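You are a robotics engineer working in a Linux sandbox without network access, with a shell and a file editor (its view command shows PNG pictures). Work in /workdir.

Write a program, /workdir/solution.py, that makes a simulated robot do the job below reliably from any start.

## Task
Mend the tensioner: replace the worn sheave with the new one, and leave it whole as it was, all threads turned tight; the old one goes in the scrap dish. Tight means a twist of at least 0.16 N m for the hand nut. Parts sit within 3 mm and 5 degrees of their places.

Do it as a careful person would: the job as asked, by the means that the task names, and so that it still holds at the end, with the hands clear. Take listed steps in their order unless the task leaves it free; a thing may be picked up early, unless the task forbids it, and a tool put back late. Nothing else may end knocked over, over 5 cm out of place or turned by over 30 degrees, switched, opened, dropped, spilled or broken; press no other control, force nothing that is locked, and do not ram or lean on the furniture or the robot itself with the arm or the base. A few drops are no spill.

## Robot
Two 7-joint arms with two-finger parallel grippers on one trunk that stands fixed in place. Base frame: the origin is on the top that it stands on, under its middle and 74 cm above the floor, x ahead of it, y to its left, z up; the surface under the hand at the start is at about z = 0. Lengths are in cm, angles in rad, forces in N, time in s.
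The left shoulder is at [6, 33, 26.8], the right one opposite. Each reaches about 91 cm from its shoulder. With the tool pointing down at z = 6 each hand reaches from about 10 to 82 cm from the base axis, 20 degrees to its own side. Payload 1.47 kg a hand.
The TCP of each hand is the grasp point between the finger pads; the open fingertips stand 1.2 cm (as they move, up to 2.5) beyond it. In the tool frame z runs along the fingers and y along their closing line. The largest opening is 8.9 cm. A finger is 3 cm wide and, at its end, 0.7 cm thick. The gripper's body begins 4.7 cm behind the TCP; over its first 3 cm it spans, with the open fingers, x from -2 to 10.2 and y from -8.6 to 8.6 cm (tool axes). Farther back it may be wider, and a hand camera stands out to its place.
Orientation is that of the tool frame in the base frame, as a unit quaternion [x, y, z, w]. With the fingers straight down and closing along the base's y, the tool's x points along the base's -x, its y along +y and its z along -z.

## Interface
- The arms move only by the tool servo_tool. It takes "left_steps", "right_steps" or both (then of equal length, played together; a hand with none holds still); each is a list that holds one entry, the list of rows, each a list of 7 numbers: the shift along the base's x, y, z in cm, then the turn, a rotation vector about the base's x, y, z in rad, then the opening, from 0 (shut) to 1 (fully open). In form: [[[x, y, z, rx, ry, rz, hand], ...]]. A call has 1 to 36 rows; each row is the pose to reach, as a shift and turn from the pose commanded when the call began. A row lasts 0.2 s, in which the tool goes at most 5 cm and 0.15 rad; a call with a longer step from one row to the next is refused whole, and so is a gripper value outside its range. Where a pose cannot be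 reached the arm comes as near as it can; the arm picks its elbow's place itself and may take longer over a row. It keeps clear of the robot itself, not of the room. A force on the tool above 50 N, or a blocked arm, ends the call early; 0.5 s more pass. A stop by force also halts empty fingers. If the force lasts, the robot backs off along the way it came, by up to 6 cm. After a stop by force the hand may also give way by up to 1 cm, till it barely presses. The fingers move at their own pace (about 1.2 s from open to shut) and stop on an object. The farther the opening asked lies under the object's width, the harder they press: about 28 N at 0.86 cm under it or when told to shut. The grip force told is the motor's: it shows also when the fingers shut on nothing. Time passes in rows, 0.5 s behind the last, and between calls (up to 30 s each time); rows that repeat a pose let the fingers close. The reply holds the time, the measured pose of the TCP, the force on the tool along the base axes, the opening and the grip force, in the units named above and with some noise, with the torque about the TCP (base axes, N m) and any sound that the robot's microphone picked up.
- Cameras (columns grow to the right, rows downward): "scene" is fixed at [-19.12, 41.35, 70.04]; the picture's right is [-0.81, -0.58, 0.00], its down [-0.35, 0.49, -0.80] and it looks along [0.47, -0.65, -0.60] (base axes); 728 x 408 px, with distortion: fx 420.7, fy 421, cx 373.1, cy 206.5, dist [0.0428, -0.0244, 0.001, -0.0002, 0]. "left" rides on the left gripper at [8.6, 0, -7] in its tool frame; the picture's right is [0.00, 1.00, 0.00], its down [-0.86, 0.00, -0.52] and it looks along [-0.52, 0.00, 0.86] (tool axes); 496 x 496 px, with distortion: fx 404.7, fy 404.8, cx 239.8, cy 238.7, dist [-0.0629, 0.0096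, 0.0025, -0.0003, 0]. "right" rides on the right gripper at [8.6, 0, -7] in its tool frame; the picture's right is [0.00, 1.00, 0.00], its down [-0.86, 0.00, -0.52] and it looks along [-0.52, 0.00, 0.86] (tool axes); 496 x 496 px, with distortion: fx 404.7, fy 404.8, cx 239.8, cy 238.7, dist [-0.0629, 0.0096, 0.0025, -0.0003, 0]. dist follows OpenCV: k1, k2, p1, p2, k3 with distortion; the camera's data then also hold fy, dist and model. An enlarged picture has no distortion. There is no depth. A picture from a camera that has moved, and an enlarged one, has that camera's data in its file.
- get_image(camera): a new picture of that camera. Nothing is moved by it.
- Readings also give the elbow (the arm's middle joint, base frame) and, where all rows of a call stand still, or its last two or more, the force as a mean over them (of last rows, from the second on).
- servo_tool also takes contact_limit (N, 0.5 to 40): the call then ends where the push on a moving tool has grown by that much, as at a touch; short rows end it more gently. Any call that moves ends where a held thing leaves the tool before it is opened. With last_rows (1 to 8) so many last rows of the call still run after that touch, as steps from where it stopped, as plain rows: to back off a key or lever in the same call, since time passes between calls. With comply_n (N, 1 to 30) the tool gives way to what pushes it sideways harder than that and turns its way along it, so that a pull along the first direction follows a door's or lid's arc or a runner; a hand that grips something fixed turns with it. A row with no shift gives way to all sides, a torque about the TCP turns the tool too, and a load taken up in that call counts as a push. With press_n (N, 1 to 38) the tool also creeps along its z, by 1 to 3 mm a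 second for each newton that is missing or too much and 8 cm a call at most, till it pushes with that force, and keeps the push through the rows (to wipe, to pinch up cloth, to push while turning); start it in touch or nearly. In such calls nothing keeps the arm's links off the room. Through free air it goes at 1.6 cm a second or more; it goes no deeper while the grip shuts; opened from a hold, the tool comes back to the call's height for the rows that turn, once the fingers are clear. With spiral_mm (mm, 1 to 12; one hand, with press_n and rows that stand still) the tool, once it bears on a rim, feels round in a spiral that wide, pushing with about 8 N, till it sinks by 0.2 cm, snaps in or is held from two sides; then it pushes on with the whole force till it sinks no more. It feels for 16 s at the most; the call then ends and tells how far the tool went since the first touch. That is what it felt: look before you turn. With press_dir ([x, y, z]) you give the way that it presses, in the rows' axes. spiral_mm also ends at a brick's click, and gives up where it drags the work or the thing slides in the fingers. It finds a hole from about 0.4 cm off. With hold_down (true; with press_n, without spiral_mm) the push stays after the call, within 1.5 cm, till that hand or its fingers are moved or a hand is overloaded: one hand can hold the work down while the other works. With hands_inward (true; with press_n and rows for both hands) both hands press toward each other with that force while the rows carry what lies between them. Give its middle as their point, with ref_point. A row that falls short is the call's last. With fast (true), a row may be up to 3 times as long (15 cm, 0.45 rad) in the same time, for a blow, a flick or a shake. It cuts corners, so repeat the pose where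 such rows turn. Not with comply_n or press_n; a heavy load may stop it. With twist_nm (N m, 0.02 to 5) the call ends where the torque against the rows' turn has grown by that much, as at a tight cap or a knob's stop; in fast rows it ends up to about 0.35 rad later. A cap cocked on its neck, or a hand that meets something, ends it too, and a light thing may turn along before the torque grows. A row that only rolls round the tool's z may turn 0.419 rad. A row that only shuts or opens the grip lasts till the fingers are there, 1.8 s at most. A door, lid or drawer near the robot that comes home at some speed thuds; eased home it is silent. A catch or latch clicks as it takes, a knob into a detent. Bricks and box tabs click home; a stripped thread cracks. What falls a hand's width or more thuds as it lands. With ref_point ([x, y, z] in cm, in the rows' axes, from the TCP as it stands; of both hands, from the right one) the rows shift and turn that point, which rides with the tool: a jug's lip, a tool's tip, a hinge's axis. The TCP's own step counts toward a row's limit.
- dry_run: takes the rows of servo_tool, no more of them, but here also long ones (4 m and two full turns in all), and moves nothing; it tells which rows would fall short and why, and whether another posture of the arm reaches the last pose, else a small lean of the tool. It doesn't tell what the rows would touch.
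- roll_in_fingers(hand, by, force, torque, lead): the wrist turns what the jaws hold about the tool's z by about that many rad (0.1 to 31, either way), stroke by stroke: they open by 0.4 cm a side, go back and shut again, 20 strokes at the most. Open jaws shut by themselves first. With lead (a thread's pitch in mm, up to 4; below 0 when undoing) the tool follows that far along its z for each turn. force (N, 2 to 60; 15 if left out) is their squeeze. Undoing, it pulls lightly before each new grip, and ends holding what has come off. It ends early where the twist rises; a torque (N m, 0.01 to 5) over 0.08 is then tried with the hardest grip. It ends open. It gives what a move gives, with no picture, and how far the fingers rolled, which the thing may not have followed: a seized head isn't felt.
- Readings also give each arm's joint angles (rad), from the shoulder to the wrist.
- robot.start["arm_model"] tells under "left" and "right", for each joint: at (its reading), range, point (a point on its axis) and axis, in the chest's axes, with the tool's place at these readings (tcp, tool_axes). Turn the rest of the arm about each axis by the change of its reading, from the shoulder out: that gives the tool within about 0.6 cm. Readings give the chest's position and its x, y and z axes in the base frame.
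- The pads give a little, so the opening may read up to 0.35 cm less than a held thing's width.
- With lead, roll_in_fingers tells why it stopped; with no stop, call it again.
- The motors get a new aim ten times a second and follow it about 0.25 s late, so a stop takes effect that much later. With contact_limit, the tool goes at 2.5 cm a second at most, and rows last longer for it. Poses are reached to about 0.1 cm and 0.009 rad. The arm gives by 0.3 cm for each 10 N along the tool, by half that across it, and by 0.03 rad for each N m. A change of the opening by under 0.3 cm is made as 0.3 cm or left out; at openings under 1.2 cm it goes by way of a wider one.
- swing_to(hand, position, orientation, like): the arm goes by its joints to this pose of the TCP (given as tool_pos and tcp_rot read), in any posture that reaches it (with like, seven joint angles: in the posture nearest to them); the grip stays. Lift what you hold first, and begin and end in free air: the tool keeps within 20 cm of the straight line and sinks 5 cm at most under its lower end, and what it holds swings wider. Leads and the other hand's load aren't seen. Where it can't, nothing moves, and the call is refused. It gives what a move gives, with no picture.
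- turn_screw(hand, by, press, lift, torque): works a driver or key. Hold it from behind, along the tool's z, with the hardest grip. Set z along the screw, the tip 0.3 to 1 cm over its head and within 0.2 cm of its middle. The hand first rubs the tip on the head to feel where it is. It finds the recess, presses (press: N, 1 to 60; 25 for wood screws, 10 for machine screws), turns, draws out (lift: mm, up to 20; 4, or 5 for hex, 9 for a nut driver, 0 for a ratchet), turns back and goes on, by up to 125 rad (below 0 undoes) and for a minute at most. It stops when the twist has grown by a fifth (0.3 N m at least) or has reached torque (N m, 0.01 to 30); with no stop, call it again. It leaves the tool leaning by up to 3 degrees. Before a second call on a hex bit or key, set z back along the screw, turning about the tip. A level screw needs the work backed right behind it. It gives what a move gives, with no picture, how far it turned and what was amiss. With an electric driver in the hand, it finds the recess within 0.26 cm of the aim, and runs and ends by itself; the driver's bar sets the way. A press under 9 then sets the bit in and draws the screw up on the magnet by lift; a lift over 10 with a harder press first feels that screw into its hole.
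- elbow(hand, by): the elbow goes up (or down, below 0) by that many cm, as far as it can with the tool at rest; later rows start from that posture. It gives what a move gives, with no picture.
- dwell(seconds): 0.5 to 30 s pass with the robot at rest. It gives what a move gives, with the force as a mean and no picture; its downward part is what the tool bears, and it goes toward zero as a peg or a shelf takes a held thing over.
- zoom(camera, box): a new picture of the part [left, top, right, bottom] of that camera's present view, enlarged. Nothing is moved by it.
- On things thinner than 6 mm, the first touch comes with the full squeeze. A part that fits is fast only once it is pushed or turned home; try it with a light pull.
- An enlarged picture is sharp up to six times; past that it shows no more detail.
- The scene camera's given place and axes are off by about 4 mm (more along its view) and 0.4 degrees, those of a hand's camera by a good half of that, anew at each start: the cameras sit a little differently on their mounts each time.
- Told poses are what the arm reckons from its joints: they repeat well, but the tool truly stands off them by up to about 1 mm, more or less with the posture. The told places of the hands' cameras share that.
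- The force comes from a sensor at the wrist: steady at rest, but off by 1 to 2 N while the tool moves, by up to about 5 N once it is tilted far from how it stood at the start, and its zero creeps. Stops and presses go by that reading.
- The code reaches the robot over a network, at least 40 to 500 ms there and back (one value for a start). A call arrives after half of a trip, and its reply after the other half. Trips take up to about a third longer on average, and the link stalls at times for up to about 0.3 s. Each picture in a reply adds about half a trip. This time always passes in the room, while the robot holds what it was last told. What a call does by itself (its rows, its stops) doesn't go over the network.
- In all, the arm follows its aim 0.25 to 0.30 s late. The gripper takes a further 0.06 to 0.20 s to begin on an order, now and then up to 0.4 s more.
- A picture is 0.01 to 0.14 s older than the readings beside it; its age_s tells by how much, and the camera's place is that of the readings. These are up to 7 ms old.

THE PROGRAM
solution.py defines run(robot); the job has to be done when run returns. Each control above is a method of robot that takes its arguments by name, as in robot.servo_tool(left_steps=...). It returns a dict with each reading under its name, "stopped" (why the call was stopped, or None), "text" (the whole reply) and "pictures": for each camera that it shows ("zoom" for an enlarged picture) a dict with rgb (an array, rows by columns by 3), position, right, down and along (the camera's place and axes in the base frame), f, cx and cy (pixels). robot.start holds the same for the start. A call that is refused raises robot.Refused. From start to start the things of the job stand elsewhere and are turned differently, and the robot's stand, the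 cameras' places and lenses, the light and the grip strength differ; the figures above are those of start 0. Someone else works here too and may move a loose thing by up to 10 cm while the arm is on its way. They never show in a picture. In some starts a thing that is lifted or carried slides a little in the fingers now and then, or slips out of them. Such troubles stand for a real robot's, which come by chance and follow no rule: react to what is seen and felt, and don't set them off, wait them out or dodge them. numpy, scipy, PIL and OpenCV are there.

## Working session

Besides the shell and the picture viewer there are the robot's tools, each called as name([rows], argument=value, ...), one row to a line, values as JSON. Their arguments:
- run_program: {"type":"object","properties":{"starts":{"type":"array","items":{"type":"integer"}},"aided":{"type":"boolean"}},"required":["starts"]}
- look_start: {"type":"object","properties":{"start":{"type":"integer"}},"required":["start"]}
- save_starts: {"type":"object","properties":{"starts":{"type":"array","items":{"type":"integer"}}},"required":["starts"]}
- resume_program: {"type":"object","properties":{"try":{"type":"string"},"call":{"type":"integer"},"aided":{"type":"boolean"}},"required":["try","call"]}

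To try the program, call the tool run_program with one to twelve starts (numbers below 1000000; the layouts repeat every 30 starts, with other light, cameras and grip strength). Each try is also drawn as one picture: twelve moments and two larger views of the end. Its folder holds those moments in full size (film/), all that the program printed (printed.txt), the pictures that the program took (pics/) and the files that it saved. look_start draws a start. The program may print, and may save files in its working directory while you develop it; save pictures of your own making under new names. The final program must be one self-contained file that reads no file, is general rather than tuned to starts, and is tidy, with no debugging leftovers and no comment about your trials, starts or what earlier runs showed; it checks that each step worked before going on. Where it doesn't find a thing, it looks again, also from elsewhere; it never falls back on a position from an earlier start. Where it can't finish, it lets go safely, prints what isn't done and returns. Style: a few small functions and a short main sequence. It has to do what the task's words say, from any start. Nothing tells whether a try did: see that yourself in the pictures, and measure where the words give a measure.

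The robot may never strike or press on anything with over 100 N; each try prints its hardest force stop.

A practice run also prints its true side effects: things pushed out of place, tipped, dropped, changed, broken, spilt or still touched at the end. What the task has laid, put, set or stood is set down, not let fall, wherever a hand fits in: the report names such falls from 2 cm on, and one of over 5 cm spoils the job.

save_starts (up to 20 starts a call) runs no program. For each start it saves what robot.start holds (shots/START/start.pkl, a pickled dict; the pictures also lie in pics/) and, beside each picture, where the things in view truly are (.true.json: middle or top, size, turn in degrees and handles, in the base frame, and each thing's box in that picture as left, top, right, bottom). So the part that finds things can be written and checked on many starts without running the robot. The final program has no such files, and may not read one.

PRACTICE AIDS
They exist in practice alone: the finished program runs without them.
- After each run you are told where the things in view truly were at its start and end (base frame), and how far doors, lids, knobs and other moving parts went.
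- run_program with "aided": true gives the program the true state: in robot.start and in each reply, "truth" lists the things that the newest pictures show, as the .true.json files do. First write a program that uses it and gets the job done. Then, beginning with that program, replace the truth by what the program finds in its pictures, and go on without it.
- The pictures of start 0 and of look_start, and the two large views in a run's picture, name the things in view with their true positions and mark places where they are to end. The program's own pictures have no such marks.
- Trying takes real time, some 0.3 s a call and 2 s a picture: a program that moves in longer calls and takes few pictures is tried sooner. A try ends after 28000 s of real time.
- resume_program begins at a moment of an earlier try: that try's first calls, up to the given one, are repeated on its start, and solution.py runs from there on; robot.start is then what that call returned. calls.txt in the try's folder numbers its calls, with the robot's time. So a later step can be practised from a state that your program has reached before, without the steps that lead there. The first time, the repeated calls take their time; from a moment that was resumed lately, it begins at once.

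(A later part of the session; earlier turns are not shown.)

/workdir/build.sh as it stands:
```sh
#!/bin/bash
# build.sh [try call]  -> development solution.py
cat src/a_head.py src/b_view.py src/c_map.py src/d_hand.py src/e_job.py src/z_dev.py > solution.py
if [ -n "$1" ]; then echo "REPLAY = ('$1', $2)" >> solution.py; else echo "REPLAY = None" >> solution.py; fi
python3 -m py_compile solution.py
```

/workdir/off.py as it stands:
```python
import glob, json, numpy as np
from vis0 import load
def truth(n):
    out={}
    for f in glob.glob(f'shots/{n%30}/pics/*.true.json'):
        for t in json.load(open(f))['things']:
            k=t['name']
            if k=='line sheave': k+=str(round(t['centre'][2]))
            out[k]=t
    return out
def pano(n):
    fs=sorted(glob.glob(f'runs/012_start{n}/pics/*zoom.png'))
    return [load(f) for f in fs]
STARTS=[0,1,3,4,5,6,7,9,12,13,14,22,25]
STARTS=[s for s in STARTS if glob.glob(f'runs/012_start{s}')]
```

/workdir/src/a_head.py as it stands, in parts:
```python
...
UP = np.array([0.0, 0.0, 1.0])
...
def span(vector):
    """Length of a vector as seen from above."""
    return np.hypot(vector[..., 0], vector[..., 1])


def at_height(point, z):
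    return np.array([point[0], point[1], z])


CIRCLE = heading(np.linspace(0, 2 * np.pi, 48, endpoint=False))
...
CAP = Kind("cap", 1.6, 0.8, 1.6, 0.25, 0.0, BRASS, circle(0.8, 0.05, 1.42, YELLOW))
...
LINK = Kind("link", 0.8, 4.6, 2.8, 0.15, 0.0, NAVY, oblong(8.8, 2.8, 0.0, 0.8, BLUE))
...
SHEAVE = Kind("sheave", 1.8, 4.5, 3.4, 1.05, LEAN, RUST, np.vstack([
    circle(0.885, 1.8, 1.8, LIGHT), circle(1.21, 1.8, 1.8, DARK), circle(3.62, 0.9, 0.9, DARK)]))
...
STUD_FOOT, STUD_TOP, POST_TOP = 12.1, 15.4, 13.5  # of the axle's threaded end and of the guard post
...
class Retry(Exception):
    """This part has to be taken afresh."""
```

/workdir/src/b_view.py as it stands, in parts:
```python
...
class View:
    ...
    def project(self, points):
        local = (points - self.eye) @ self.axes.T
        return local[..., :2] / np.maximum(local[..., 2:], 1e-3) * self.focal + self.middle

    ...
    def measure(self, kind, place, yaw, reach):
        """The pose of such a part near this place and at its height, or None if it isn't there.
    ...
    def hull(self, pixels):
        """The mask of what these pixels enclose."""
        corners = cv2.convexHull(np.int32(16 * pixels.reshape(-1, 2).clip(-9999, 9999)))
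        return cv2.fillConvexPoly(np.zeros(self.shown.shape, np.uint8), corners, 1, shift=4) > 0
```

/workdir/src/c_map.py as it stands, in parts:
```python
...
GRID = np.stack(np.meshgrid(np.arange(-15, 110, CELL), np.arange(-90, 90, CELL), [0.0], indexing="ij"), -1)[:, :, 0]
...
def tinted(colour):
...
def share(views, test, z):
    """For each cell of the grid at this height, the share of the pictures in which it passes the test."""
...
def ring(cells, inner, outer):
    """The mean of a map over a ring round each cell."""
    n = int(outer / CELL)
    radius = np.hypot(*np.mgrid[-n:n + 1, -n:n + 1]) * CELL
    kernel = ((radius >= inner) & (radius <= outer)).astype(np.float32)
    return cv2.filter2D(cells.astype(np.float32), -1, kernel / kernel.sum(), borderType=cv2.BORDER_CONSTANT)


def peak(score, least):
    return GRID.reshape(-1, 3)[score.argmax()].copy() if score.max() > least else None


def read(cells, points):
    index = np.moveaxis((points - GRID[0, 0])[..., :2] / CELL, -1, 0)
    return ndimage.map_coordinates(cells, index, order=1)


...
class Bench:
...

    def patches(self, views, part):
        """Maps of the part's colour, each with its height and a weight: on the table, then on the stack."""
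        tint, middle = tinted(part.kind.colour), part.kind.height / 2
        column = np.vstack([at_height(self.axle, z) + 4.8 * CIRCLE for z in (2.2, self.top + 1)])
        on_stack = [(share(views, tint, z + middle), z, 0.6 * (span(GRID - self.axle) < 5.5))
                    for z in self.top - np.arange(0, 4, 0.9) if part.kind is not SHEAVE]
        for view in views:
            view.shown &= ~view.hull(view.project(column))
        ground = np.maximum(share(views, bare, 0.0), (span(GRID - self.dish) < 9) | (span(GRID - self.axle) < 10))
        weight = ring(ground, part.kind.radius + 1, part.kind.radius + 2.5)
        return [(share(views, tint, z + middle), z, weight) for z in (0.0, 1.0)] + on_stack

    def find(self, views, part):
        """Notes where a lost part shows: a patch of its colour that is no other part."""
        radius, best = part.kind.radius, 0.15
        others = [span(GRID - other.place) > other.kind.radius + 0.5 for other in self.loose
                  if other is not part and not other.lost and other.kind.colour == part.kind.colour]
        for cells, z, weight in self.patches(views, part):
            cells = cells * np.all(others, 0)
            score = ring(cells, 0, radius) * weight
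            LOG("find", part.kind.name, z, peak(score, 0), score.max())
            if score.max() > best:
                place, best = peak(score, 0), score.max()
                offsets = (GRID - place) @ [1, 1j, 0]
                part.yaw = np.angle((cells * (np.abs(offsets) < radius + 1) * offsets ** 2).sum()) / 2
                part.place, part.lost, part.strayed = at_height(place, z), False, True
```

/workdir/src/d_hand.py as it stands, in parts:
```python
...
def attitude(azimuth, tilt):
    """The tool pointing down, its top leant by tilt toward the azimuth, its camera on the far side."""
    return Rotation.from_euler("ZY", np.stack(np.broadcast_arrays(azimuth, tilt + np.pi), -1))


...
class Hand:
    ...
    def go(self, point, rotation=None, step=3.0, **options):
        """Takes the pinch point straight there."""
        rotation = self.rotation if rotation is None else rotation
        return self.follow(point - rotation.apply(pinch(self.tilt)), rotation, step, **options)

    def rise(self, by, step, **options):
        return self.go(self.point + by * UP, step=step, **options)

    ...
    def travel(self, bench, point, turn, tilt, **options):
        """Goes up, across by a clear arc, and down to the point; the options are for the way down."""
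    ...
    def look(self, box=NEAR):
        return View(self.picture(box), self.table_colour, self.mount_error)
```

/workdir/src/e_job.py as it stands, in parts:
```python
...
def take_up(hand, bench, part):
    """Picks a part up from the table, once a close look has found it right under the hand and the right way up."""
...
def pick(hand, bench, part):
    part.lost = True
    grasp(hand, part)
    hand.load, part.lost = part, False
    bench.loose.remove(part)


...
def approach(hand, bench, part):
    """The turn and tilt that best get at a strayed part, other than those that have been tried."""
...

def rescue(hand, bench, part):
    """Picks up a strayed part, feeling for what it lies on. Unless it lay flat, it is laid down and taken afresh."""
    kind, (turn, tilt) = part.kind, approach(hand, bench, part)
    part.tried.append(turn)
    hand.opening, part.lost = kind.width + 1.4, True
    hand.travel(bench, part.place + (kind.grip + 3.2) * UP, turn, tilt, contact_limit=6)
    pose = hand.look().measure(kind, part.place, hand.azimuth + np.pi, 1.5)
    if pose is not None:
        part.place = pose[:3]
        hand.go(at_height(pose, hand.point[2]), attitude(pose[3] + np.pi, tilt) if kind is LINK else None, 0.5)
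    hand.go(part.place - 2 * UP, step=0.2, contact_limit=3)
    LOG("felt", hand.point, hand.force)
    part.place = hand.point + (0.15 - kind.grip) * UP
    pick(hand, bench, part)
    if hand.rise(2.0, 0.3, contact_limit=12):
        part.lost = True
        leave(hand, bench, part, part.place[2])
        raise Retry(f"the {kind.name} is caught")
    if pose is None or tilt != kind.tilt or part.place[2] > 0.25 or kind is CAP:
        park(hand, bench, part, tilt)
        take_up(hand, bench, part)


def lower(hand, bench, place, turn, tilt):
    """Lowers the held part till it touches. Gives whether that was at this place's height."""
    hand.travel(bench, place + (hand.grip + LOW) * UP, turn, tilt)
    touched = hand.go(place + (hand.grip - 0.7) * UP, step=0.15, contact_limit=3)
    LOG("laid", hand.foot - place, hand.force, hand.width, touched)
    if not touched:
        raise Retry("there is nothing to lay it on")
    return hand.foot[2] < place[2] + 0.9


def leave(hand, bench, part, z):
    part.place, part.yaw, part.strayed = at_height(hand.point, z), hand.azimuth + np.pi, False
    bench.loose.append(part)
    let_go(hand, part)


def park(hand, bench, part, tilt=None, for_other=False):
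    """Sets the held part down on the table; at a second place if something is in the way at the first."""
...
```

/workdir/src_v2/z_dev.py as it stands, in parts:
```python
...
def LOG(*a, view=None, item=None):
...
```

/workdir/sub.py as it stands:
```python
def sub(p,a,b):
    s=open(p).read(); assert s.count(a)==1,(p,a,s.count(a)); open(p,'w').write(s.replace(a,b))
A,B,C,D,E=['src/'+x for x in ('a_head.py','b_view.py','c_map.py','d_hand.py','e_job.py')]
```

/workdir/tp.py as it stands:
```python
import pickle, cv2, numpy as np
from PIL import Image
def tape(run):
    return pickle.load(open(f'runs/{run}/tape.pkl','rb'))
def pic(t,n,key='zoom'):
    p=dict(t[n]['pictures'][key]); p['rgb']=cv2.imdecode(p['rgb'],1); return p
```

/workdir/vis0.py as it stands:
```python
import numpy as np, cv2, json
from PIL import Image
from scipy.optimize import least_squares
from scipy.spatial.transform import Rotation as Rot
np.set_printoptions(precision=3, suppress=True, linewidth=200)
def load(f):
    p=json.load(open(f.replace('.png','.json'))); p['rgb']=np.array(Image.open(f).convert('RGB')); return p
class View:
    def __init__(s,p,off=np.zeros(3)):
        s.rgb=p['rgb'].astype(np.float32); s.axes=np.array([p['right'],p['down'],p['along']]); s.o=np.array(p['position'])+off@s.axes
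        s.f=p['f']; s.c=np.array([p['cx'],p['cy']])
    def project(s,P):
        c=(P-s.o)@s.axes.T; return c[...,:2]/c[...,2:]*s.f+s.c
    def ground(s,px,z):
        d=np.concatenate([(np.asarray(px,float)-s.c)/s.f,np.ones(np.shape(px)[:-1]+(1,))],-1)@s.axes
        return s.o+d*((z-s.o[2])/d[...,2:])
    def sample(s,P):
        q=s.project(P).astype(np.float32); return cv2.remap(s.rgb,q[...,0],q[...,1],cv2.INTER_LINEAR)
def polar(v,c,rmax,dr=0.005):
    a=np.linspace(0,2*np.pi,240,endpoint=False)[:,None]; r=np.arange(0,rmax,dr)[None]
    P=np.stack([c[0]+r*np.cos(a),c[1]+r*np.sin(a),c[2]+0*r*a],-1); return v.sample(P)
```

```bash
cd /workdir && ls runs/026_start30 | head -20; cat runs/026_start30/printed.txt | head; grep -h "RETRY" runs/02[0-6]*/log.txt | cut -c1-130 | head -60; python3 - <<'EOF'
from off import *
for n in (0,20,5):
    for k,t in truth(n).items():
        if 'sheave' not in k and 'spacer' not in k: print(n,k,t.get('centre'),t.get('size'),t.get('yaw'))
EOF
```

```text
calls.txt
film
film.png
fits.png
log.txt
pics
printed.txt
solution.py
tape.pkl
Trying again: there is nothing to lay it on.
The tensioner is mended and the worn sheave is in the scrap dish.
[110 219s 657r] RETRY the left hand fell short [ 14.24 -13.78  22.31]
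[112 222s 664r] RETRY the left hand fell short [ 14.22 -13.77  22.77]
[114 224s 672r] RETRY the left hand fell short [ 14.18 -13.74  23.16]
[116 226s 679r] RETRY the left hand fell short [ 14.18 -13.76  23.43]
[118 228s 686r] RETRY the left hand fell short [ 14.17 -13.69  23.71]
[120 231s 692r] RETRY the left hand fell short [ 14.11 -13.65  23.95]
[122 233s 699r] RETRY the left hand fell short [ 14.13 -13.68  24.05]
[150 335s 940r] RETRY the spacer slipped out of the fingers [ 22.49 -16.54   7.04]
[256 582s 1689r] RETRY the spacer has slid in the fingers [55.08  2.06 16.76]
[270 610s 1773r] RETRY the spacer has slid in the fingers [55.12  2.04 16.69]
[284 638s 1868r] RETRY the spacer has slid in the fingers [55.16  2.09 16.8 ]
[298 666s 1986r] RETRY the spacer has slid in the fingers [55.1   2.04 16.77]
[312 694s 2096r] RETRY the spacer has slid in the fingers [55.04  2.04 16.63]
[326 722s 2203r] RETRY the spacer has slid in the fingers [55.09  2.04 16.78]
[372 839s 2748r] RETRY the spacer has slid in the fingers [55.04  1.93 16.65]
[386 867s 2880r] RETRY the spacer has slid in the fingers [55.12  1.98 16.65]
[400 894s 3023r] RETRY the spacer has slid in the fingers [55.13  2.03 16.79]
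[414 923s 3158r] RETRY the spacer has slid in the fingers [55.14  1.97 16.83]
[428 951s 3289r] RETRY the spacer has slid in the fingers [55.16  2.02 16.73]
[442 979s 3419r] RETRY the spacer has slid in the fingers [55.09  1.99 16.8 ]
[456 1006s 3553r] RETRY the spacer has slid in the fingers [55.11  2.02 16.78]
[138 290s 844r] RETRY there is nothing to lay it on [15.09 -8.83  3.42]
[204 460s 1365r] RETRY the sheave slipped out of the fingers [ 37.47 -19.05  17.71]
[203 463s 1392r] RETRY the sheave isn't where it was [62.09 15.01  4.27]
[200 462s 1245r] RETRY the sheave isn't where it was [ 28.39 -24.05   4.21]
[122 269s 775r] RETRY the link slipped out of the fingers [18.06  3.03  0.82]
[167 371s 971r] RETRY the sheave slipped out of the fingers [51.01  0.06 10.81]
[235 536s 1458r] RETRY the spacer slipped out of the fingers [ 23.   -24.94  11.5 ]
[345 820s 2371r] RETRY the link slipped out of the fingers [37.46  1.7  13.27]
0 guard link [30.8, -15.0, 12.4] [2.8, 8.8, 0.8] -90.0
0 hand nut [28.0, -15.0, 13.7] [3.4, 3.4, 1.4] -90.0
0 thread cap [28.0, -15.0, 15.3] [1.6, 1.6, 1.6] -90.0
0 scrap dish inside None [13.4, 13.4] -90.0
0 scrap dish [29.0, -50.0, 1.5] [14.0, 14.0, 3.0] -90.0
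0 leaflet [51.3, -17.0, 13.3] [42.0, 19.3, 26.5] -90.0
20 guard link [25.8, -5.0, 12.4] [2.8, 8.8, 0.8] -90.0
20 hand nut [23.0, -5.0, 13.7] [3.4, 3.4, 1.4] -90.0
20 thread cap [23.0, -5.0, 15.3] [1.6, 1.6, 1.6] -90.0
20 scrap dish inside None [13.4, 13.4] -90.0
20 leaflet [52.7, -17.7, 13.3] [42.0, 19.3, 26.5] -86.0
20 scrap dish [24.0, -40.0, 1.5] [14.0, 14.0, 3.0] -90.0
5 guard link [55.0, -0.8, 12.4] [2.8, 8.8, 0.8] -180.0
5 hand nut [55.0, 2.0, 13.7] [3.4, 3.4, 1.4] -180.0
5 thread cap [55.0, 2.0, 15.3] [1.6, 1.6, 1.6] -180.0
5 scrap dish inside None [13.4, 13.4] -180.0
5 leaflet [61.2, -21.1, 13.3] [42.0, 19.3, 26.5] -168.0
5 scrap dish [20.0, 1.0, 1.5] [14.0, 14.0, 3.0] -180.0
```

```bash
cd /workdir && cat > tmp/ed1.py <<'EOF'
from sub import *
s=open(C).read()
i=s.index('    def patches(self')
s=s[:i]+'''    def patches(self, views, part):
        """Maps of the part's colour, each with its height and a weight: on the stack, then on the table."""
        tint, middle = tinted(part.kind.colour), part.kind.height / 2
        if part.kind is not SHEAVE:
            for z in np.arange(self.top, min(self.top, STUD_FOOT) - 1.3, -0.9):
                yield share(views, tint, z + middle), z, 0.6 * (span(GRID - self.axle) < 5.5)
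        column = np.vstack([at_height(self.axle, z) + 4.8 * CIRCLE for z in (2.2, self.top + 1)])
        for view in views:
            view.shown &= ~view.hull(view.project(column))
        known = [(self.dish, 9), (self.axle, 10)] + [(other.place, other.kind.radius + 1) for other in self.loose]
        ground = np.max([share(views, bare, 0.0)] + [span(GRID - place) < radius for place, radius in known], 0)
        yield share(views, tint, middle + 0.3), 0.0, ring(ground, part.kind.radius + 1, part.kind.radius + 2.5)

    def find(self, views, part):
        """Notes where a lost part shows: a patch of its colour and size that is no other part."""
        radius, best = part.kind.radius, 0.13
        others = [span(GRID - other.place) > other.kind.radius + 0.5 for other in self.loose
                  if other is not part and not other.lost and other.kind.colour == part.kind.colour]
        for cells, z, weight in self.patches(views, part):
            cells = cells * np.all(others, 0)
            score = (ring(cells, 0, radius) - ring(cells, radius + 0.8, radius + 1.8)) * weight
            LOG("find", part.kind.name, z, peak(score, 0), score.max())
            if score.max() > best:
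                place, best = peak(score, 0), score.max()
                offsets = (GRID - place) @ [1, 1j, 0]
                part.yaw = np.angle((cells * (np.abs(offsets) < radius + 1) * offsets ** 2).sum()) / 2
                part.place, part.lost, part.strayed = at_height(place, z), False, True
'''
open(C,'w').write(s)
s=open(E).read()
i=s.index('def rescue('); j=s.index('def lower(')
s=s[:i]+'''def feel_for(hand, bench, part, tilt):
    """Goes down round a part till the fingers touch what it lies on, and moves it to the free table."""
    hand.go(at_height(hand.point, part.place[2] - 2), step=0.2, contact_limit=3)
    LOG("felt", hand.point, hand.force)
    part.place = hand.point + (0.15 - part.kind.grip) * UP
    pick(hand, bench, part)
    if hand.rise(2.0, 0.3, contact_limit=12):
        part.lost = True
        leave(hand, bench, part, part.place[2])
        raise Retry(f"the {part.kind.name} is caught")
    park(hand, bench, part, tilt)


def rescue(hand, bench, part):
    """Picks up a strayed part: as usual if it lies flat and free, or else by way of a better place."""
    kind, (turn, tilt) = part.kind, approach(hand, bench, part)
    plain = tilt == kind.tilt and part.place[2] == 0 and not part.tried
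    part.tried.append(turn)
    hand.opening, part.lost = kind.width + 1.4, True
    hand.travel(bench, part.place + (kind.grip + 3.2) * UP, turn, tilt, contact_limit=6)
    view = hand.look()
    pose = view.measure(kind, part.place, hand.azimuth + np.pi, 1.5)
    if not (plain and (kind is CAP or pose is not None and abs(view.excess[2]) < 0.5)):
        if pose is not None:
            rotation = attitude(pose[3] + np.pi, tilt) if kind is LINK else None
            hand.go(at_height(pose[:3] + view.excess, hand.point[2]), rotation, 0.5, contact_limit=6)
        feel_for(hand, bench, part, tilt)
    take_up(hand, bench, part)


'''+s[j:]
open(E,'w').write(s)
sub(E,'''    part.place, part.yaw, part.strayed = at_height(hand.point, z), hand.azimuth + np.pi, False
''','''    part.place, part.yaw, part.strayed = at_height(hand.point, z), hand.azimuth + np.pi, False
''')
EOF
python3 tmp/ed1.py 2>&1 || PYTHONPATH=. python3 tmp/ed1.py; ./build.sh; python3 t12.py | cut -c1-220
```

```text
0 cap [34.  2.  0.] yaw 1 | old [34.  2.  0.] | true ('thread cap', array([33.7,  2. ,  0.8]), '180', '-9.0') ['0.0', '0.0', '0.0', '0.0', '0.0', '0.71'] 0.9s
0 cap [24.5 -3.5  0. ] yaw -40 | old [24.5 -3.5  0. ] | true ('thread cap', array([24.1, -3.2,  0.8]), '0', '-175.0') ['0.0', '0.0', '0.0', '0.0', '0.0', '0.61'] 0.9s
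0 cap [11. 14.  0.] yaw -6 | old [11. 14.  0.] | true ('thread cap', array([11.1, 14.1,  0.8]), '90', '-104.0') ['0.0', '0.0', '0.0', '0.0', '0.0', '0.57'] 0.9s
0 nut [43.  6.  0.] yaw -54 | old [43.  6.  0.] | true ('hand nut', array([42.9,  5.9,  0.7]), '0', '-133.0') ['0.04', '0.04', '0.05', '0.45'] 0.7s
0 link [46.  7.  0.] yaw -39 | old [46.  7.  0.] | true ('guard link', array([46.6,  7.6,  0.9]), '20', '-132.0') ['0.0', '0.0', '0.21'] 0.7s
0 sheave [39.5  7.   0. ] yaw 77 | old [39.5  7.   0. ] | true ('line sheave', array([40.1,  7.7,  1.6]), '160', '105.0') ['0.36'] 0.4s
0 spacer [12.5 13.5  0. ] yaw 79 | old None | true None ['0.0', '0.0', '0.17'] 0.6s
2 cap [ 54.  -34.5   0. ] yaw 61 | old [ 54.  -34.5   0. ] | true ('thread cap', array([ 54.2, -34.1,   0.8]), '90', '-140.0') ['0.0', '0.0', '0.0', '0.0', '0.0', '0.41'] 0.9s
2 nut [ 31.5 -17.5   0. ] yaw -12 | old [ 31.5 -17.5   0. ] | true ('hand nut', array([ 31.6, -17.7,   1.4]), '153', '-175.0') ['0.01', '0.01', '0.01', '0.79'] 0.7s
2 link [ 32.5 -14.5   0. ] yaw -33 | old [ 32.5 -14.5   0. ] | true ('guard link', array([ 33. , -14.1,   0.4]), '0', '-123.0') ['0.0', '0.0', '0.33'] 0.6s
2 sheave [ 28.5 -42.    0. ] yaw 24 | old [ 28.5 -42.    0. ] | true ('line sheave', array([ 28.5, -42.3,   0.9]), '180', '84.0') ['0.4'] 0.4s
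2 spacer [ 46.  -48.5   0. ] yaw -30 | old [ 46.  -48.5   0. ] | true ('brass spacer', array([ 45.9, -48.5,   0.5]), '0', '-118.0') ['0.0', '0.0', '0.47'] 0.6s
5 cap [51.  5.  0.] yaw 69 | old [51.  5.  0.] | true ('thread cap', array([50.6,  5.1,  1.8]), '90', '166.0') ['0.0', '0.01', '0.01', '0.01', '0.03', '0.6'] 0.8s
5 nut [58.   8.5  0. ] yaw 18 | old [58.   8.5  0. ] | true ('hand nut', array([58.1,  8.7,  1.3]), '157', '-24.0') ['0.02', '0.03', '0.03', '0.76'] 0.6s
5 link [43.5 13.5  0. ] yaw -58 | old [43.5 13.5  0. ] | true ('guard link', array([43.6, 13.6,  0.4]), '0', '-148.0') ['0.0', '0.0', '0.32'] 0.6s
5 link [45. 19.  0.] yaw -56 | old [45. 19.  0.] | true ('guard link', array([44.7, 18.8,  0.4]), '0', '-146.0') ['0.0', '0.0', '0.32'] 0.6s
5 sheave [41.5  2.   0. ] yaw 12 | old [41.5  2.   0. ] | true ('line sheave', array([41.7,  1.9,  0.9]), '0', '163.0') ['0.64'] 0.4s
5 spacer [41.5  8.5  0. ] yaw 57 | old [41.5  8.5  0. ] | true ('brass spacer', array([41.5,  8.5,  0.5]), '0', '136.0') ['0.0', '0.0', '0.43'] 0.6s
5 spacer [60.5 13.5  0. ] yaw 51 | old [49.5  3.5  0. ] | true ('brass spacer', array([60.3, 13. ,  1.8]), '150', '-60.0') ['0.03', '0.06', '0.14'] 0.6s
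7 cap [21.  2.  0.] yaw -3 | old [20.5  2.   0. ] | true ('thread cap', array([20.7,  2.1,  0.8]), '0', '-52.0') ['0.0', '0.0', '0.0', '0.0', '0.0', '0.66'] 0.8s
7 cap [38.  11.5  0. ] yaw 49 | old [38.  11.5  0. ] | true ('thread cap', array([37.8, 11.3,  0.8]), '90', '-10.0') ['0.0', '0.0', '0.0', '0.0', '0.0', '0.71'] 0.8s
7 cap [49.   6.5  0. ] yaw -41 | old [49.   6.5  0. ] | true ('thread cap', array([48.8,  6.7,  0.8]), '0', '19.0') ['0.0', '0.0', '0.0', '0.0', '0.0', '0.67'] 0.8s
7 cap [18.   4.5  0. ] yaw 40 | old [18.   4.5  0. ] | true ('thread cap', array([17.9,  4.7,  0.8]), '90', '-49.0') ['0.0', '0.0', '0.0', '0.0', '0.0', '0.66'] 0.8s
7 nut [ 28.5 -45.5   0. ] yaw -89 | old [ 29.  -45.5   0. ] | true ('hand nut', array([ 28.6, -45.6,   0.7]), '0', '17.0') ['0.02', '0.02', '0.03', '0.4'] 0.6s
7 nut [24. -9.  0.] yaw -3 | old [24. -9.  0.] | true ('hand nut', array([24. , -9.1,  0.7]), '0', '86.0') ['0.02', '0.02', '0.03', '0.75'] 0.6s
7 nut [ 38.5 -55.5   0. ] yaw 2 | old [ 39.  -55.5   0. ] | true ('hand nut', array([ 38.9, -55.2,   0.7]), '0', '-127.0') ['0.05', '0.06', '0.06', '0.46'] 0.6s
7 link [ 35.5 -37.5   0. ] yaw 62 | old None | true ('guard link', array([ 36.5, -38.4,   0.4]), '180', '-31.0') ['0.0', '0.0', '0.13'] 0.5s
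7 link [ 10.  -67.5   0. ] yaw 34 | old [ 10.  -67.5   0. ] | true None ['0.0', '0.0', '0.33'] 0.5s
7 sheave [ 35.5 -11.5   0. ] yaw 55 | old [ 35.5 -11.5   0. ] | true ('line sheave', array([ 35.4, -11.5,   1.8]), '13', '-106.0') ['0.64'] 0.3s
7 spacer lost yaw 0 | old None | true ('brass spacer', array([73. , 25.8,  0.5]), '0', '162.0') ['0.0', '0.0', '0.11'] 0.5s
14 cap [ 26.5 -14.5   0. ] yaw 30 | old [ 26.5 -14.5   0. ] | true ('thread cap', array([ 26.5, -13.9,   0.8]), '180', '98.0') ['0.08', '0.08', '0.08', '0.09', '0.1', '0.63'] 0.8s
14 cap [40.  4.  0.] yaw 87 | old [40.  4.  0.] | true ('thread cap', array([39.8,  4.4,  0.8]), '180', '121.0') ['0.0', '0.0', '0.0', '0.0', '0.0', '0.61'] 0.8s
14 cap [46. 11.  0.] yaw 86 | old [46.  10.5  0. ] | true ('thread cap', array([45.8, 10.9,  0.8]), '0', '174.0') ['0.0', '0.0', '0.0', '0.01', '0.0', '0.52'] 0.8s
14 cap [46.5 18.5  0. ] yaw -86 | old [46.5 18.5  0. ] | true ('thread cap', array([46.3, 18.7,  0.8]), '0', '144.0') ['0.0', '0.0', '0.0', '0.01', '0.01', '0.8'] 0.8s
14 nut [36. 51.  0.] yaw -56 | old [36.  51.5  0. ] | true None ['0.03', '0.04', '0.05', '0.65'] 0.6s
14 nut [48. 49.  0.] yaw 61 | old [48. 49.  0.] | true ('hand nut', array([48.1, 49. ,  0.7]), '0', '22.0') ['0.03', '0.04', '0.05', '0.58'] 0.6s
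14 nut [ 41. -13.   0.] yaw -76 | old [ 41. -13.   0.] | true ('hand nut', array([ 40.5, -12.6,   0.7]), '0', '128.0') ['0.01', '0.01', '0.01', '0.55'] 0.6s
14 link [51. 41.  0.] yaw 31 | old [51. 41.  0.] | true ('guard link', array([51.2, 40.7,  0.4]), '0', '-59.0') ['0.0', '0.0', '0.23'] 0.5s
14 link [41.5 42.   0. ] yaw 26 | old [41.5 42.   0. ] | true ('guard link', array([41.2, 42. ,  0.4]), '0', '-64.0') ['-0.0', '-0.0', '0.32'] 0.6s
14 sheave [34.5 -3.5  0. ] yaw 40 | old [34.5 -3.5  0. ] | true ('line sheave', array([33.9, -3.4,  1.6]), '9', '-83.0') ['0.61'] 0.3s
14 spacer [39. -1.  0.] yaw -65 | old None | true ('brass spacer', array([38.4, -0.8,  1. ]), '39', '164.0') ['0.0', '0.01', '0.2'] 0.5s
21 cap [ 31.  -24.5   0. ] yaw -77 | old [ 30.5 -24.5   0. ] | true ('thread cap', array([ 30.7, -24.3,   0.8]), '90', '-158.0') ['0.0', '0.0', '0.0', '0.0', '0.0', '0.51'] 0.8s
21 cap [32. 14.  0.] yaw 42 | old [32. 14.  0.] | true ('thread cap', array([31.7, 14. ,  0.8]), '90', '171.0') ['0.0', '0.0', '0.0', '0.0', '0.0', '0.55'] 0.9s
21 nut [46.  19.5  0. ] yaw -42 | old [46.  19.5  0. ] | true ('hand nut', array([46.2, 19.3,  0.7]), '0', '161.0') ['0.03', '0.03', '0.03', '0.54'] 0.6s
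21 nut [43.5 33.5  0. ] yaw 8 | old [43.5 33.5  0. ] | true ('hand nut', array([43.4, 33.5,  0.7]), '180', '-65.0') ['0.03', '0.02', '0.02', '0.56'] 0.6s
21 link [43.5 22.   0. ] yaw 4 | old [43.5 22.   0. ] | true ('guard link', array([43.6, 21.5,  0.4]), '0', '-86.0') ['0.0', '0.0', '0.32'] 0.6s
21 link [34.  20.5  0. ] yaw -19 | old [34.  20.5  0. ] | true ('guard link', array([33.6, 20.3,  0.4]), '0', '-110.0') ['0.0', '0.0', '0.31'] 0.6s
21 sheave [52.5  8.5  0. ] yaw -32 | old [52.5  9.   0. ] | true ('line sheave', array([52.1,  7.6,  1.2]), '0', '-25.0') ['0.23'] 0.4s
21 spacer [66. 17.  0.] yaw 25 | old [66. 17.  0.] | true None ['0.0', '0.0', '0.29'] 0.5s
```

```bash
cd /workdir && ./build.sh
```

```text
(no output)
```

run_program(starts=[62,72,78,60,80,63])

```text
start 62: the program ran to its end; ended at 834 s after 324 calls; force stops 0; side effects: none; picture: runs/028_start62/film.png
truly, at the start (base frame, cm): line sheave middle [28.0, -25.0, 3.1], turned -90.0 degrees; new sheave middle [19.0, -3.0, 0.9], turned 35.0 degrees; line sheave middle [28.0, -25.0, 8.5], turned -90.0 degrees; line sheave middle [28.0, -25.0, 11.2], turned -90.0 degrees; guard link middle [30.8, -25.0, 12.4], turned -90.0 degrees; hand nut middle [28.0, -25.0, 13.7], turned -90.0 degrees; thread cap middle [28.0, -25.0, 15.3], turned -90.0 degrees; worn sheave middle [28.0, -25.0, 5.8], turned -90.0 degrees; scrap dish inside top [29.0, -60.0, 0.4], turned -90.0 degrees; leaflet middle [52.7, -11.1, 13.3], turned -105.0 degrees; scrap dish middle [29.0, -60.0, 1.5], turned -90.0 degrees
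truly, at the end (base frame, cm): line sheave middle [28.0, -25.0, 3.1], turned -90.0 degrees; new sheave middle [28.0, -25.0, 5.8], turned -168.0 degrees; line sheave middle [28.0, -25.0, 8.5], turned -83.0 degrees; line sheave middle [27.9, -25.0, 11.2], turned 34.0 degrees; guard link middle [30.8, -25.0, 12.4], turned -91.0 degrees; hand nut middle [28.0, -25.0, 13.7], turned 50.0 degrees; thread cap middle [28.0, -25.0, 15.3], turned -88.0 degrees; worn sheave middle [28.9, -60.5, 1.3], turned -164.0 degrees; scrap dish inside top [29.0, -60.0, 0.4], turned -90.0 degrees
The tensioner is mended and the worn sheave is in the scrap dish.

start 72: the program ran to its end; ended at 864 s after 362 calls; force stops 0; side effects: none; picture: runs/028_start72/film.png
truly, at the start (base frame, cm): line sheave middle [23.0, -25.0, 3.1], turned -90.0 degrees; new sheave middle [37.0, -12.4, 0.9], turned 107.0 degrees; line sheave middle [23.0, -25.0, 8.5], turned -90.0 degrees; line sheave middle [23.0, -25.0, 11.2], turned -90.0 degrees; guard link middle [25.8, -25.0, 12.4], turned -90.0 degrees; hand nut middle [23.0, -25.0, 13.7], turned -90.0 degrees; thread cap middle [23.0, -25.0, 15.3], turned -90.0 degrees; worn sheave middle [23.0, -25.0, 5.8], turned -90.0 degrees; scrap dish inside top [24.0, -60.0, 0.4], turned -90.0 degrees; leaflet middle [54.9, -34.6, 13.3], turned -87.0 degrees; scrap dish middle [24.0, -60.0, 1.5], turned -90.0 degrees
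truly, at the end (base frame, cm): line sheave middle [23.0, -25.0, 3.1], turned -90.0 degrees; new sheave middle [22.9, -25.0, 5.8], turned 81.0 degrees; line sheave middle [22.9, -25.0, 8.5], turned 31.0 degrees; line sheave middle [23.0, -25.0, 11.2], turned -85.0 degrees; guard link middle [25.8, -25.0, 12.5], turned -91.0 degrees; hand nut middle [23.0, -25.0, 13.7], turned 37.0 degrees; thread cap middle [23.0, -25.0, 15.3], turned -84.0 degrees; worn sheave middle [24.1, -60.1, 1.3], turned -139.0 degrees; scrap dish inside top [24.0, -60.0, 0.4], turned -90.0 degrees; leaflet middle [54.9, -34.6, 13.3], turned -87.0 degrees
Trying again: the sheave isn't where it was.
The tensioner is mended and the worn sheave is in the scrap dish.

start 78: the program ran to its end; ended at 796 s after 349 calls; force stops 0; side effects: none; picture: runs/028_start78/film.png
truly, at the start (base frame, cm): line sheave middle [23.0, -20.0, 3.1], turned -90.0 degrees; new sheave middle [24.7, 1.8, 0.9], turned 168.0 degrees; line sheave middle [23.0, -20.0, 8.5], turned -90.0 degrees; line sheave middle [23.0, -20.0, 11.2], turned -90.0 degrees; guard link middle [25.8, -20.0, 12.4], turned -90.0 degrees; hand nut middle [23.0, -20.0, 13.7], turned -90.0 degrees; thread cap middle [23.0, -20.0, 15.3], turned -90.0 degrees; worn sheave middle [23.0, -20.0, 5.8], turned -90.0 degrees; scrap dish inside top [24.0, -55.0, 0.4], turned -90.0 degrees; leaflet middle [49.7, -28.0, 13.3], turned -90.0 degrees; scrap dish middle [24.0, -55.0, 1.5], turned -90.0 degrees
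truly, at the end (base frame, cm): line sheave middle [23.0, -20.0, 3.1], turned -90.0 degrees; new sheave middle [23.0, -20.0, 5.8], turned 59.0 degrees; line sheave middle [23.0, -20.0, 8.5], turned -94.0 degrees; brass spacer middle [57.2, 2.9, 0.5], turned 39.0 degrees; line sheave middle [34.6, -1.6, 0.9], turned -80.0 degrees; guard link middle [1.3, -64.5, 0.4], turned 76.0 degrees; hand nut middle [37.6, 8.9, 0.7], turned 117.0 degrees; thread cap middle [15.1, 3.0, 0.8], turned -50.0 degrees; worn sheave middle [23.6, -55.0, 1.3], turned 9.0 degrees; scrap dish inside top [24.0, -55.0, 0.4], turned -90.0 degrees; leaflet middle [49.7, -28.0, 13.3], turned -90.0 degrees
Trying again: the nut slipped out of the fingers.
Trying again: the spacer slipped out of the fingers.
Trying again: the spacer isn't where it was.
Trying again: the left hand fell short.
Trying again: the left hand fell short.
Trying again: the left hand fell short.
Trying again: the left hand fell short.
Trying again: the left hand fell short.
Trying again: the left hand fell short.
Trying again: the left hand fell short.
Trying again: the left hand fell short.
Trying again: the left hand fell short.
Not done, the tensioner isn't mended: the spacer can't be brought to its place.
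The left hand isn't clear: the left hand fell short.

start 60: the program ran to its end; ended at 471 s after 201 calls; force stops 0; side effects: none; picture: runs/028_start60/film.png
truly, at the start (base frame, cm): line sheave middle [28.0, -15.0, 3.1], turned -90.0 degrees; new sheave middle [13.4, 5.4, 0.9], turned 66.0 degrees; line sheave middle [28.0, -15.0, 8.5], turned -90.0 degrees; line sheave middle [28.0, -15.0, 11.2], turned -90.0 degrees; guard link middle [30.8, -15.0, 12.4], turned -90.0 degrees; hand nut middle [28.0, -15.0, 13.7], turned -90.0 degrees; thread cap middle [28.0, -15.0, 15.3], turned -90.0 degrees; worn sheave middle [28.0, -15.0, 5.8], turned -90.0 degrees; scrap dish inside top [29.0, -50.0, 0.4], turned -90.0 degrees; scrap dish middle [29.0, -50.0, 1.5], turned -90.0 degrees; leaflet middle [51.3, -17.0, 13.3], turned -90.0 degrees
truly, at the end (base frame, cm): line sheave middle [28.0, -15.0, 3.1], turned -90.0 degrees; brass spacer middle [28.0, -15.0, 4.5], turned -90.0 degrees; new sheave middle [13.4, 5.4, 0.9], turned 66.0 degrees; brass spacer middle [15.0, -10.4, 0.5], turned -150.0 degrees; line sheave middle [42.0, 21.0, 0.9], turned -21.0 degrees; brass spacer middle [35.9, 13.5, 0.5], turned -12.0 degrees; line sheave middle [31.5, 1.5, 0.9], turned -53.0 degrees; guard link middle [25.4, 10.6, 0.4], turned -113.0 degrees; hand nut middle [15.0, -4.5, 0.7], turned 51.0 degrees; thread cap middle [23.9, 1.7, 0.8], turned -94.0 degrees; worn sheave middle [27.0, -31.5, 0.9], turned -143.0 degrees; scrap dish inside top [29.0, -50.0, 0.4], turned -90.0 degrees
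Trying again: the left hand fell short.
Trying again: the left hand fell short.
Trying again: the left hand fell short.
Trying again: the left hand fell short.
Trying again: the left hand fell short.
Trying again: the left hand fell short.
Trying again: the left hand fell short.
Trying again: the left hand fell short.
Trying again: the left hand fell short.
Trying again: the left hand fell short.
Not done, the tensioner isn't mended: the sheave can't be brought to its place.
The left hand isn't clear: the left hand fell short.

start 80: the program ran to its end; ended at 589 s after 227 calls; force stops 0; side effects: none; picture: runs/028_start80/film.png
truly, at the start (base frame, cm): line sheave middle [23.0, -5.0, 3.1], turned -90.0 degrees; new sheave middle [25.5, 7.6, 0.9], turned 92.0 degrees; line sheave middle [23.0, -5.0, 8.5], turned -90.0 degrees; line sheave middle [23.0, -5.0, 11.2], turned -90.0 degrees; guard link middle [25.8, -5.0, 12.4], turned -90.0 degrees; hand nut middle [23.0, -5.0, 13.7], turned -90.0 degrees; thread cap middle [23.0, -5.0, 15.3], turned -90.0 degrees; worn sheave middle [23.0, -5.0, 5.8], turned -90.0 degrees; scrap dish inside top [24.0, -40.0, 0.4], turned -90.0 degrees; leaflet middle [52.7, -17.8, 13.3], turned -86.0 degrees; scrap dish middle [24.0, -40.0, 1.5], turned -90.0 degrees
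truly, at the end (base frame, cm): line sheave middle [23.0, -5.0, 3.1], turned -90.0 degrees; new sheave middle [23.0, -5.0, 5.8], turned 155.0 degrees; brass spacer middle [23.0, -5.0, 7.2], turned -105.0 degrees; brass spacer middle [37.5, 9.0, 0.5], turned -108.0 degrees; line sheave middle [45.0, 39.0, 0.9], turned 30.0 degrees; guard link middle [43.5, 27.0, 0.4], turned -92.0 degrees; hand nut middle [37.6, 18.0, 0.7], turned 135.0 degrees; thread cap middle [28.5, -18.0, 0.8], turned -113.0 degrees; worn sheave middle [23.6, -40.0, 1.3], turned 49.0 degrees; scrap dish inside top [24.0, -40.0, 0.4], turned -90.0 degrees
Not done, the tensioner isn't mended: row 1 steps farther than a row can; nothing moved.

start 63: the program ran to its end; ended at 702 s after 340 calls; force stops 0; side effects: none; picture: runs/028_start63/film.png
truly, at the start (base frame, cm): line sheave middle [37.5, -19.1, 3.1], turned -45.0 degrees; new sheave middle [10.1, 6.2, 0.9], turned 148.0 degrees; line sheave middle [37.5, -19.1, 8.5], turned -45.0 degrees; line sheave middle [37.5, -19.1, 11.2], turned -45.0 degrees; guard link middle [39.5, -17.1, 12.4], turned -45.0 degrees; hand nut middle [37.5, -19.1, 13.7], turned -45.0 degrees; thread cap middle [37.5, -19.1, 15.3], turned -45.0 degrees; worn sheave middle [37.5, -19.1, 5.8], turned -45.0 degrees; scrap dish inside top [62.9, -43.1, 0.4], turned -45.0 degrees; leaflet middle [50.2, 0.0, 13.3], turned -39.0 degrees
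truly, at the end (base frame, cm): line sheave middle [37.5, -19.1, 3.1], turned -45.0 degrees; new sheave middle [10.1, 6.2, 0.9], turned 148.0 degrees; line sheave middle [37.5, -19.0, 8.5], turned -52.0 degrees; brass spacer middle [37.5, -19.1, 9.9], turned -45.0 degrees; line sheave middle [42.6, -24.6, 3.8], turned -33.0 degrees; guard link middle [42.0, -42.0, 0.4], turned -48.0 degrees; hand nut middle [22.5, -7.4, 0.7], turned -6.0 degrees; thread cap middle [43.4, -34.5, 0.8], turned -71.0 degrees; worn sheave middle [37.4, -19.1, 5.8], turned -45.0 degrees; scrap dish inside top [62.9, -43.1, 0.4], turned -45.0 degrees
Trying again: the sheave slipped out of the fingers.
Trying again: the right hand fell short.
Trying again: the right hand fell short.
Trying again: the right hand fell short.
Trying again: the right hand fell short.
Trying again: the right hand fell short.
Trying again: the right hand fell short.
Trying again: the right hand fell short.
Trying again: the right hand fell short.
Trying again: the right hand fell short.
Not done, the tensioner isn't mended: the sheave can't be brought to its place.
```

```bash
cd /workdir; echo == 60; grep -n "RETRY" runs/028_start60/log.txt | head -3; awk '/RETRY/{c++} c<3' runs/028_start60/log.txt | tail -32 | cut -c1-260; echo; echo == 80; tail -22 runs/028_start80/log.txt | cut -c1-260
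```

```text
== 60
94:[181 446s 1602r] RETRY the left hand fell short [ 10.98 -61.55  42.53]
97:[183 448s 1607r] RETRY the left hand fell short [ 10.95 -61.54  43.55]
100:[185 451s 1614r] RETRY the left hand fell short [ 10.97 -61.58  44.46]
[150 348s 1239r] lifted [ 28.16 -14.97  16.15] [-0.3  0.5 -1. ] 3.36
[150 348s 1239r] spot sheave [42. 21.  0.] 0.85 1.56 1.74
[150 348s 1239r] travel left [42.   21.    4.38] 0.85 0.62 [18 18 18 18 16 31 31 31 31 31 31 31 31 31 31 25  4  4  4  4] [ 0.72 -0.04  0.45  2.37 -0.79  0.36  1.17]
[153 362s 1300r] laid [ 0.03 -0.02  0.03] [-0.7  1.2  0.5] 3.36 stopped in row 25 (left hand): the force on the tool changed by as muc
[155 365s 1310r] travel left [ 28.04 -14.97   9.35] 0.45 0.62 [29 29 29 29 29 29 29 29 29 29 29 29 29 29 29 26 18 18 18 18] [ 0.15 -0.06  0.34  2.71 -1.32  0.52  2.21]
[158 374s 1334r] measure spacer [ 28.14 -15.02   6.73   0.  ] 0.72 off [ 0.11 -0.04  0.03]
[159 377s 1342r] grasp [ 0.01  0.   -0.02] [-0.4  0.5 -0.2] None
[160 379s 1350r] shut 2.21 [-0.02 -0.01 -0.01] [-1.3 -0.3 -0.2]
[161 386s 1387r] lifted [ 28.13 -15.01  16.26] [-0.4  0.5 -0.4] 2.21
[161 386s 1387r] spot spacer [ 15.  -10.5   0. ] -0.35 1.27 1.62
[161 386s 1387r] travel left [ 15.   -10.5    3.44] -0.35 0.62 [17 17 17 15  8  8  8  3  3  3] [ 0.65 -0.02  0.51  2.36 -0.85  0.35  1.22]
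[164 397s 1433r] laid [ 0.03 -0.01 -0.01] [-0.8  0.3  0.8] 2.21 stopped in row 25 (left hand): the force on the tool changed by as muc
[166 400s 1443r] travel left [ 28.04 -14.97   8.45] 0.45 0.62 [18 18 18 18 18 18 18 18 18 18] [ 0.12  0.48  0.99  2.36 -2.58 -0.03  1.81]
[169 405s 1461r] measure sheave [ 28.12 -15.06   4.87   0.  ] 0.72 off [ 0.08 -0.09 -0.03]
[169 405s 1461r] colour 0.94
[170 409s 1469r] grasp [-0.06  0.01  0.03] [-0.7  0.4  0.1] None
[171 410s 1476r] shut 3.36 [-0.05  0.02  0.04] [-0.6  0.3  0.3]
[173 420s 1516r] lifted [ 28.08 -15.03  16.16] [-0.1  0.3 -1.1] 3.36
[173 420s 1516r] suits left [ 29.  -50.5   0.4] -2.32 2.89
[173 420s 1517r] spot sheave [ 27.  -31.5   0. ] -0.35 -1.91 2.03
[173 420s 1517r] travel left [ 27.   -31.5    4.39] -0.35 0.62 [18 18 18 18 18 12  9  9  6] [-0.81 -0.91  1.5   1.92 -2.02 -0.81  2.81]
[176 430s 1560r] laid [ 0.   -0.08 -0.01] [-0.8  0.6  0.5] 3.36 stopped in row 26 (left hand): the force on the tool changed by as muc
[178 433s 1569r] suits right [ 27.   -31.58   0.  ] 2.27 0.25
[178 433s 1569r] travel left [34.42 38.76 42.5 ] 0.0 0.0 [18 18 18 18 26 29 29 29 29 29 29 29 29 29 29 29 29 30 31 30 29 30 30 31 30 31 30 30 31 30 31 32 33 34 34 35 36 37 38 39 40 41 42 42] [-1.59 -1.09  2.26  1.28 -1.61 -0.9   1.77]
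[180]   >> left hand out of reach, approached as far as the arm can: row 13 (row 13: joint 5, 6, 7 at its end (1 is at the shoulder); short by 0.6 cm and 0.017 rad)
[181]   >> left hand out of reach, approached as far as the arm can: row 1 (row 1: joint 5, 6, 7 at its end (1 is at the shoulder); short by 1.6 cm and 0.035 rad)
[181 446s 1602r] RETRY the left hand fell short [ 10.98 -61.55  42.53]
[182 447s 1605r] suits right [ 27.   -31.58   0.  ] 2.27 0.25
[183]   >> left hand out of reach, approached as far as the arm can: row 1 (row 1: joint 5, 6, 7 at its end (1 is at the shoulder); short by 1.5 cm and 0.035 rad)
[183 448s 1607r] RETRY the left hand fell short [ 10.95 -61.54  43.55]
[184 450s 1611r] suits right [ 27.   -31.58   0.  ] 2.27 0.25
[185]   >> left hand out of reach, approached as far as the arm can: row 1 (row 1: joint 5, 6, 7 at its end (1 is at the shoulder); short by 1.4 cm and 0.035 rad)

== 80
[195 497s 1768r] in dish 47.47 48.0
[195 497s 1768r] suits left [25.5  8.   0. ] 1.69 1.38
[195 497s 1768r] travel right [ 10.93 -61.58  42.5 ] 0.0 0.0 [29 29 29 29 30 30 30 30 29 30 28 27 28 27 28 29 30 30 31 32 33 34 34 35 36 37 38 38 39 40 41 42 42] [ 0.23 -0.86 -0.91  2.64 -0.14  1.51 -2.12]
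[197 506s 1792r] travel left [25.5   8.    4.25] -1.2 0.62 [43 41 40 38 37 36 34 33 32 30 29 27 26 25 23 22 21 19 18 18 18 18 18 18 22 22 22 18 18] [ 1.64  0.66 -2.65  1.87  0.31  1.87 -0.41]
[200 516s 1818r] measure sheave [25.47  7.52 -0.03  0.  ] 0.92 off [-0.03 -0.48 -0.03]
[201 519s 1827r] grasp [-0.02  0.06  0.08] [ 0.2  0.1 -0.6] None
[202 521s 1833r] shut 3.33 [-0.01  0.07  0.08] [ 0.  -0.1  1. ]
[202 521s 1833r] travel left [22.96 -5.04 17.73] 0.13 0.62 [ 4  4  7 10 12 18 18 18 18 18 18] [ 2.21  0.34 -1.6   2.73  1.34  0.99 -2.61]
[205 526s 1855r] measure sheave [22.92 -5.01 16.63  0.  ] 0.83 off [-0.06  0.01  0.  ]
[208 540s 1918r] lower [22.95 -5.11  4.91] [ 0.3  1.  -0.1] stopped in row 21 (left hand): the force on the tool changed by as muc
[210 543s 1928r] suits left [43.53 16.46  0.  ] 2.61 2.54
[210 543s 1928r] travel left [43.53 16.46  3.35] 0.4 0.62 [18 18 18 18 18 29 29 29 29 29 29 29 29 29] [ 3.04  1.49 -1.66  2.76  1.91  1.09 -0.86]
[213 551s 1952r] measure spacer [43.37 16.46 -0.11  0.  ] 0.6 off [-0.16  0.   -0.11]
[214 555s 1962r] grasp [-0.02 -0.05  0.07] [0.5 0.3 0. ] None
[215 557s 1966r] shut 2.21 [-0.02 -0.04  0.08] [0.5 0.4 0. ]
[215 557s 1966r] travel left [22.96 -5.04 16.83] 0.13 0.62 [ 4  4  4  4  4  4  4  4 10 14 16 17 17 17] [ 2.25  1.25 -1.27  2.65  2.08  0.6  -0.66]
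[218 562s 1988r] measure spacer [23.01 -5.12 16.62  0.  ] 0.79 off [-0.03 -0.12 -0.06]
[221 575s 2035r] lower [22.99 -4.97  6.7 ] [0.4 0.1 0. ] stopped in row 13 (left hand): the force on the tool changed by as muc
[223 578s 2045r] suits left [37.53 48.04  0.  ] 3.43 -9.95
[223 578s 2045r] travel left [37.53 48.04  4.25] 1.2 0.62 [18 18 18 18 18 18 29 29 29 29 29 29 29 29 28 26 22 18 18 18 18 18 18 18 18 18 29 29] [ 3.05  1.39 -1.7   2.75  1.84  1.02 -0.87]
[224]   >> left hand out of reach, approached as far as the arm can: row 26 (row 26: the arm would meet the robot's body; short by 2.0 cm and 0.087 rad)
[225 584s 2062r] travel left [29.93 49.37 42.5 ] 0.0 0.0 [18 20 22 24 26 28 30 32 34 36 38 40 42] [ 2.26  1.4  -1.95  2.68  1.    0.98  0.26]
```

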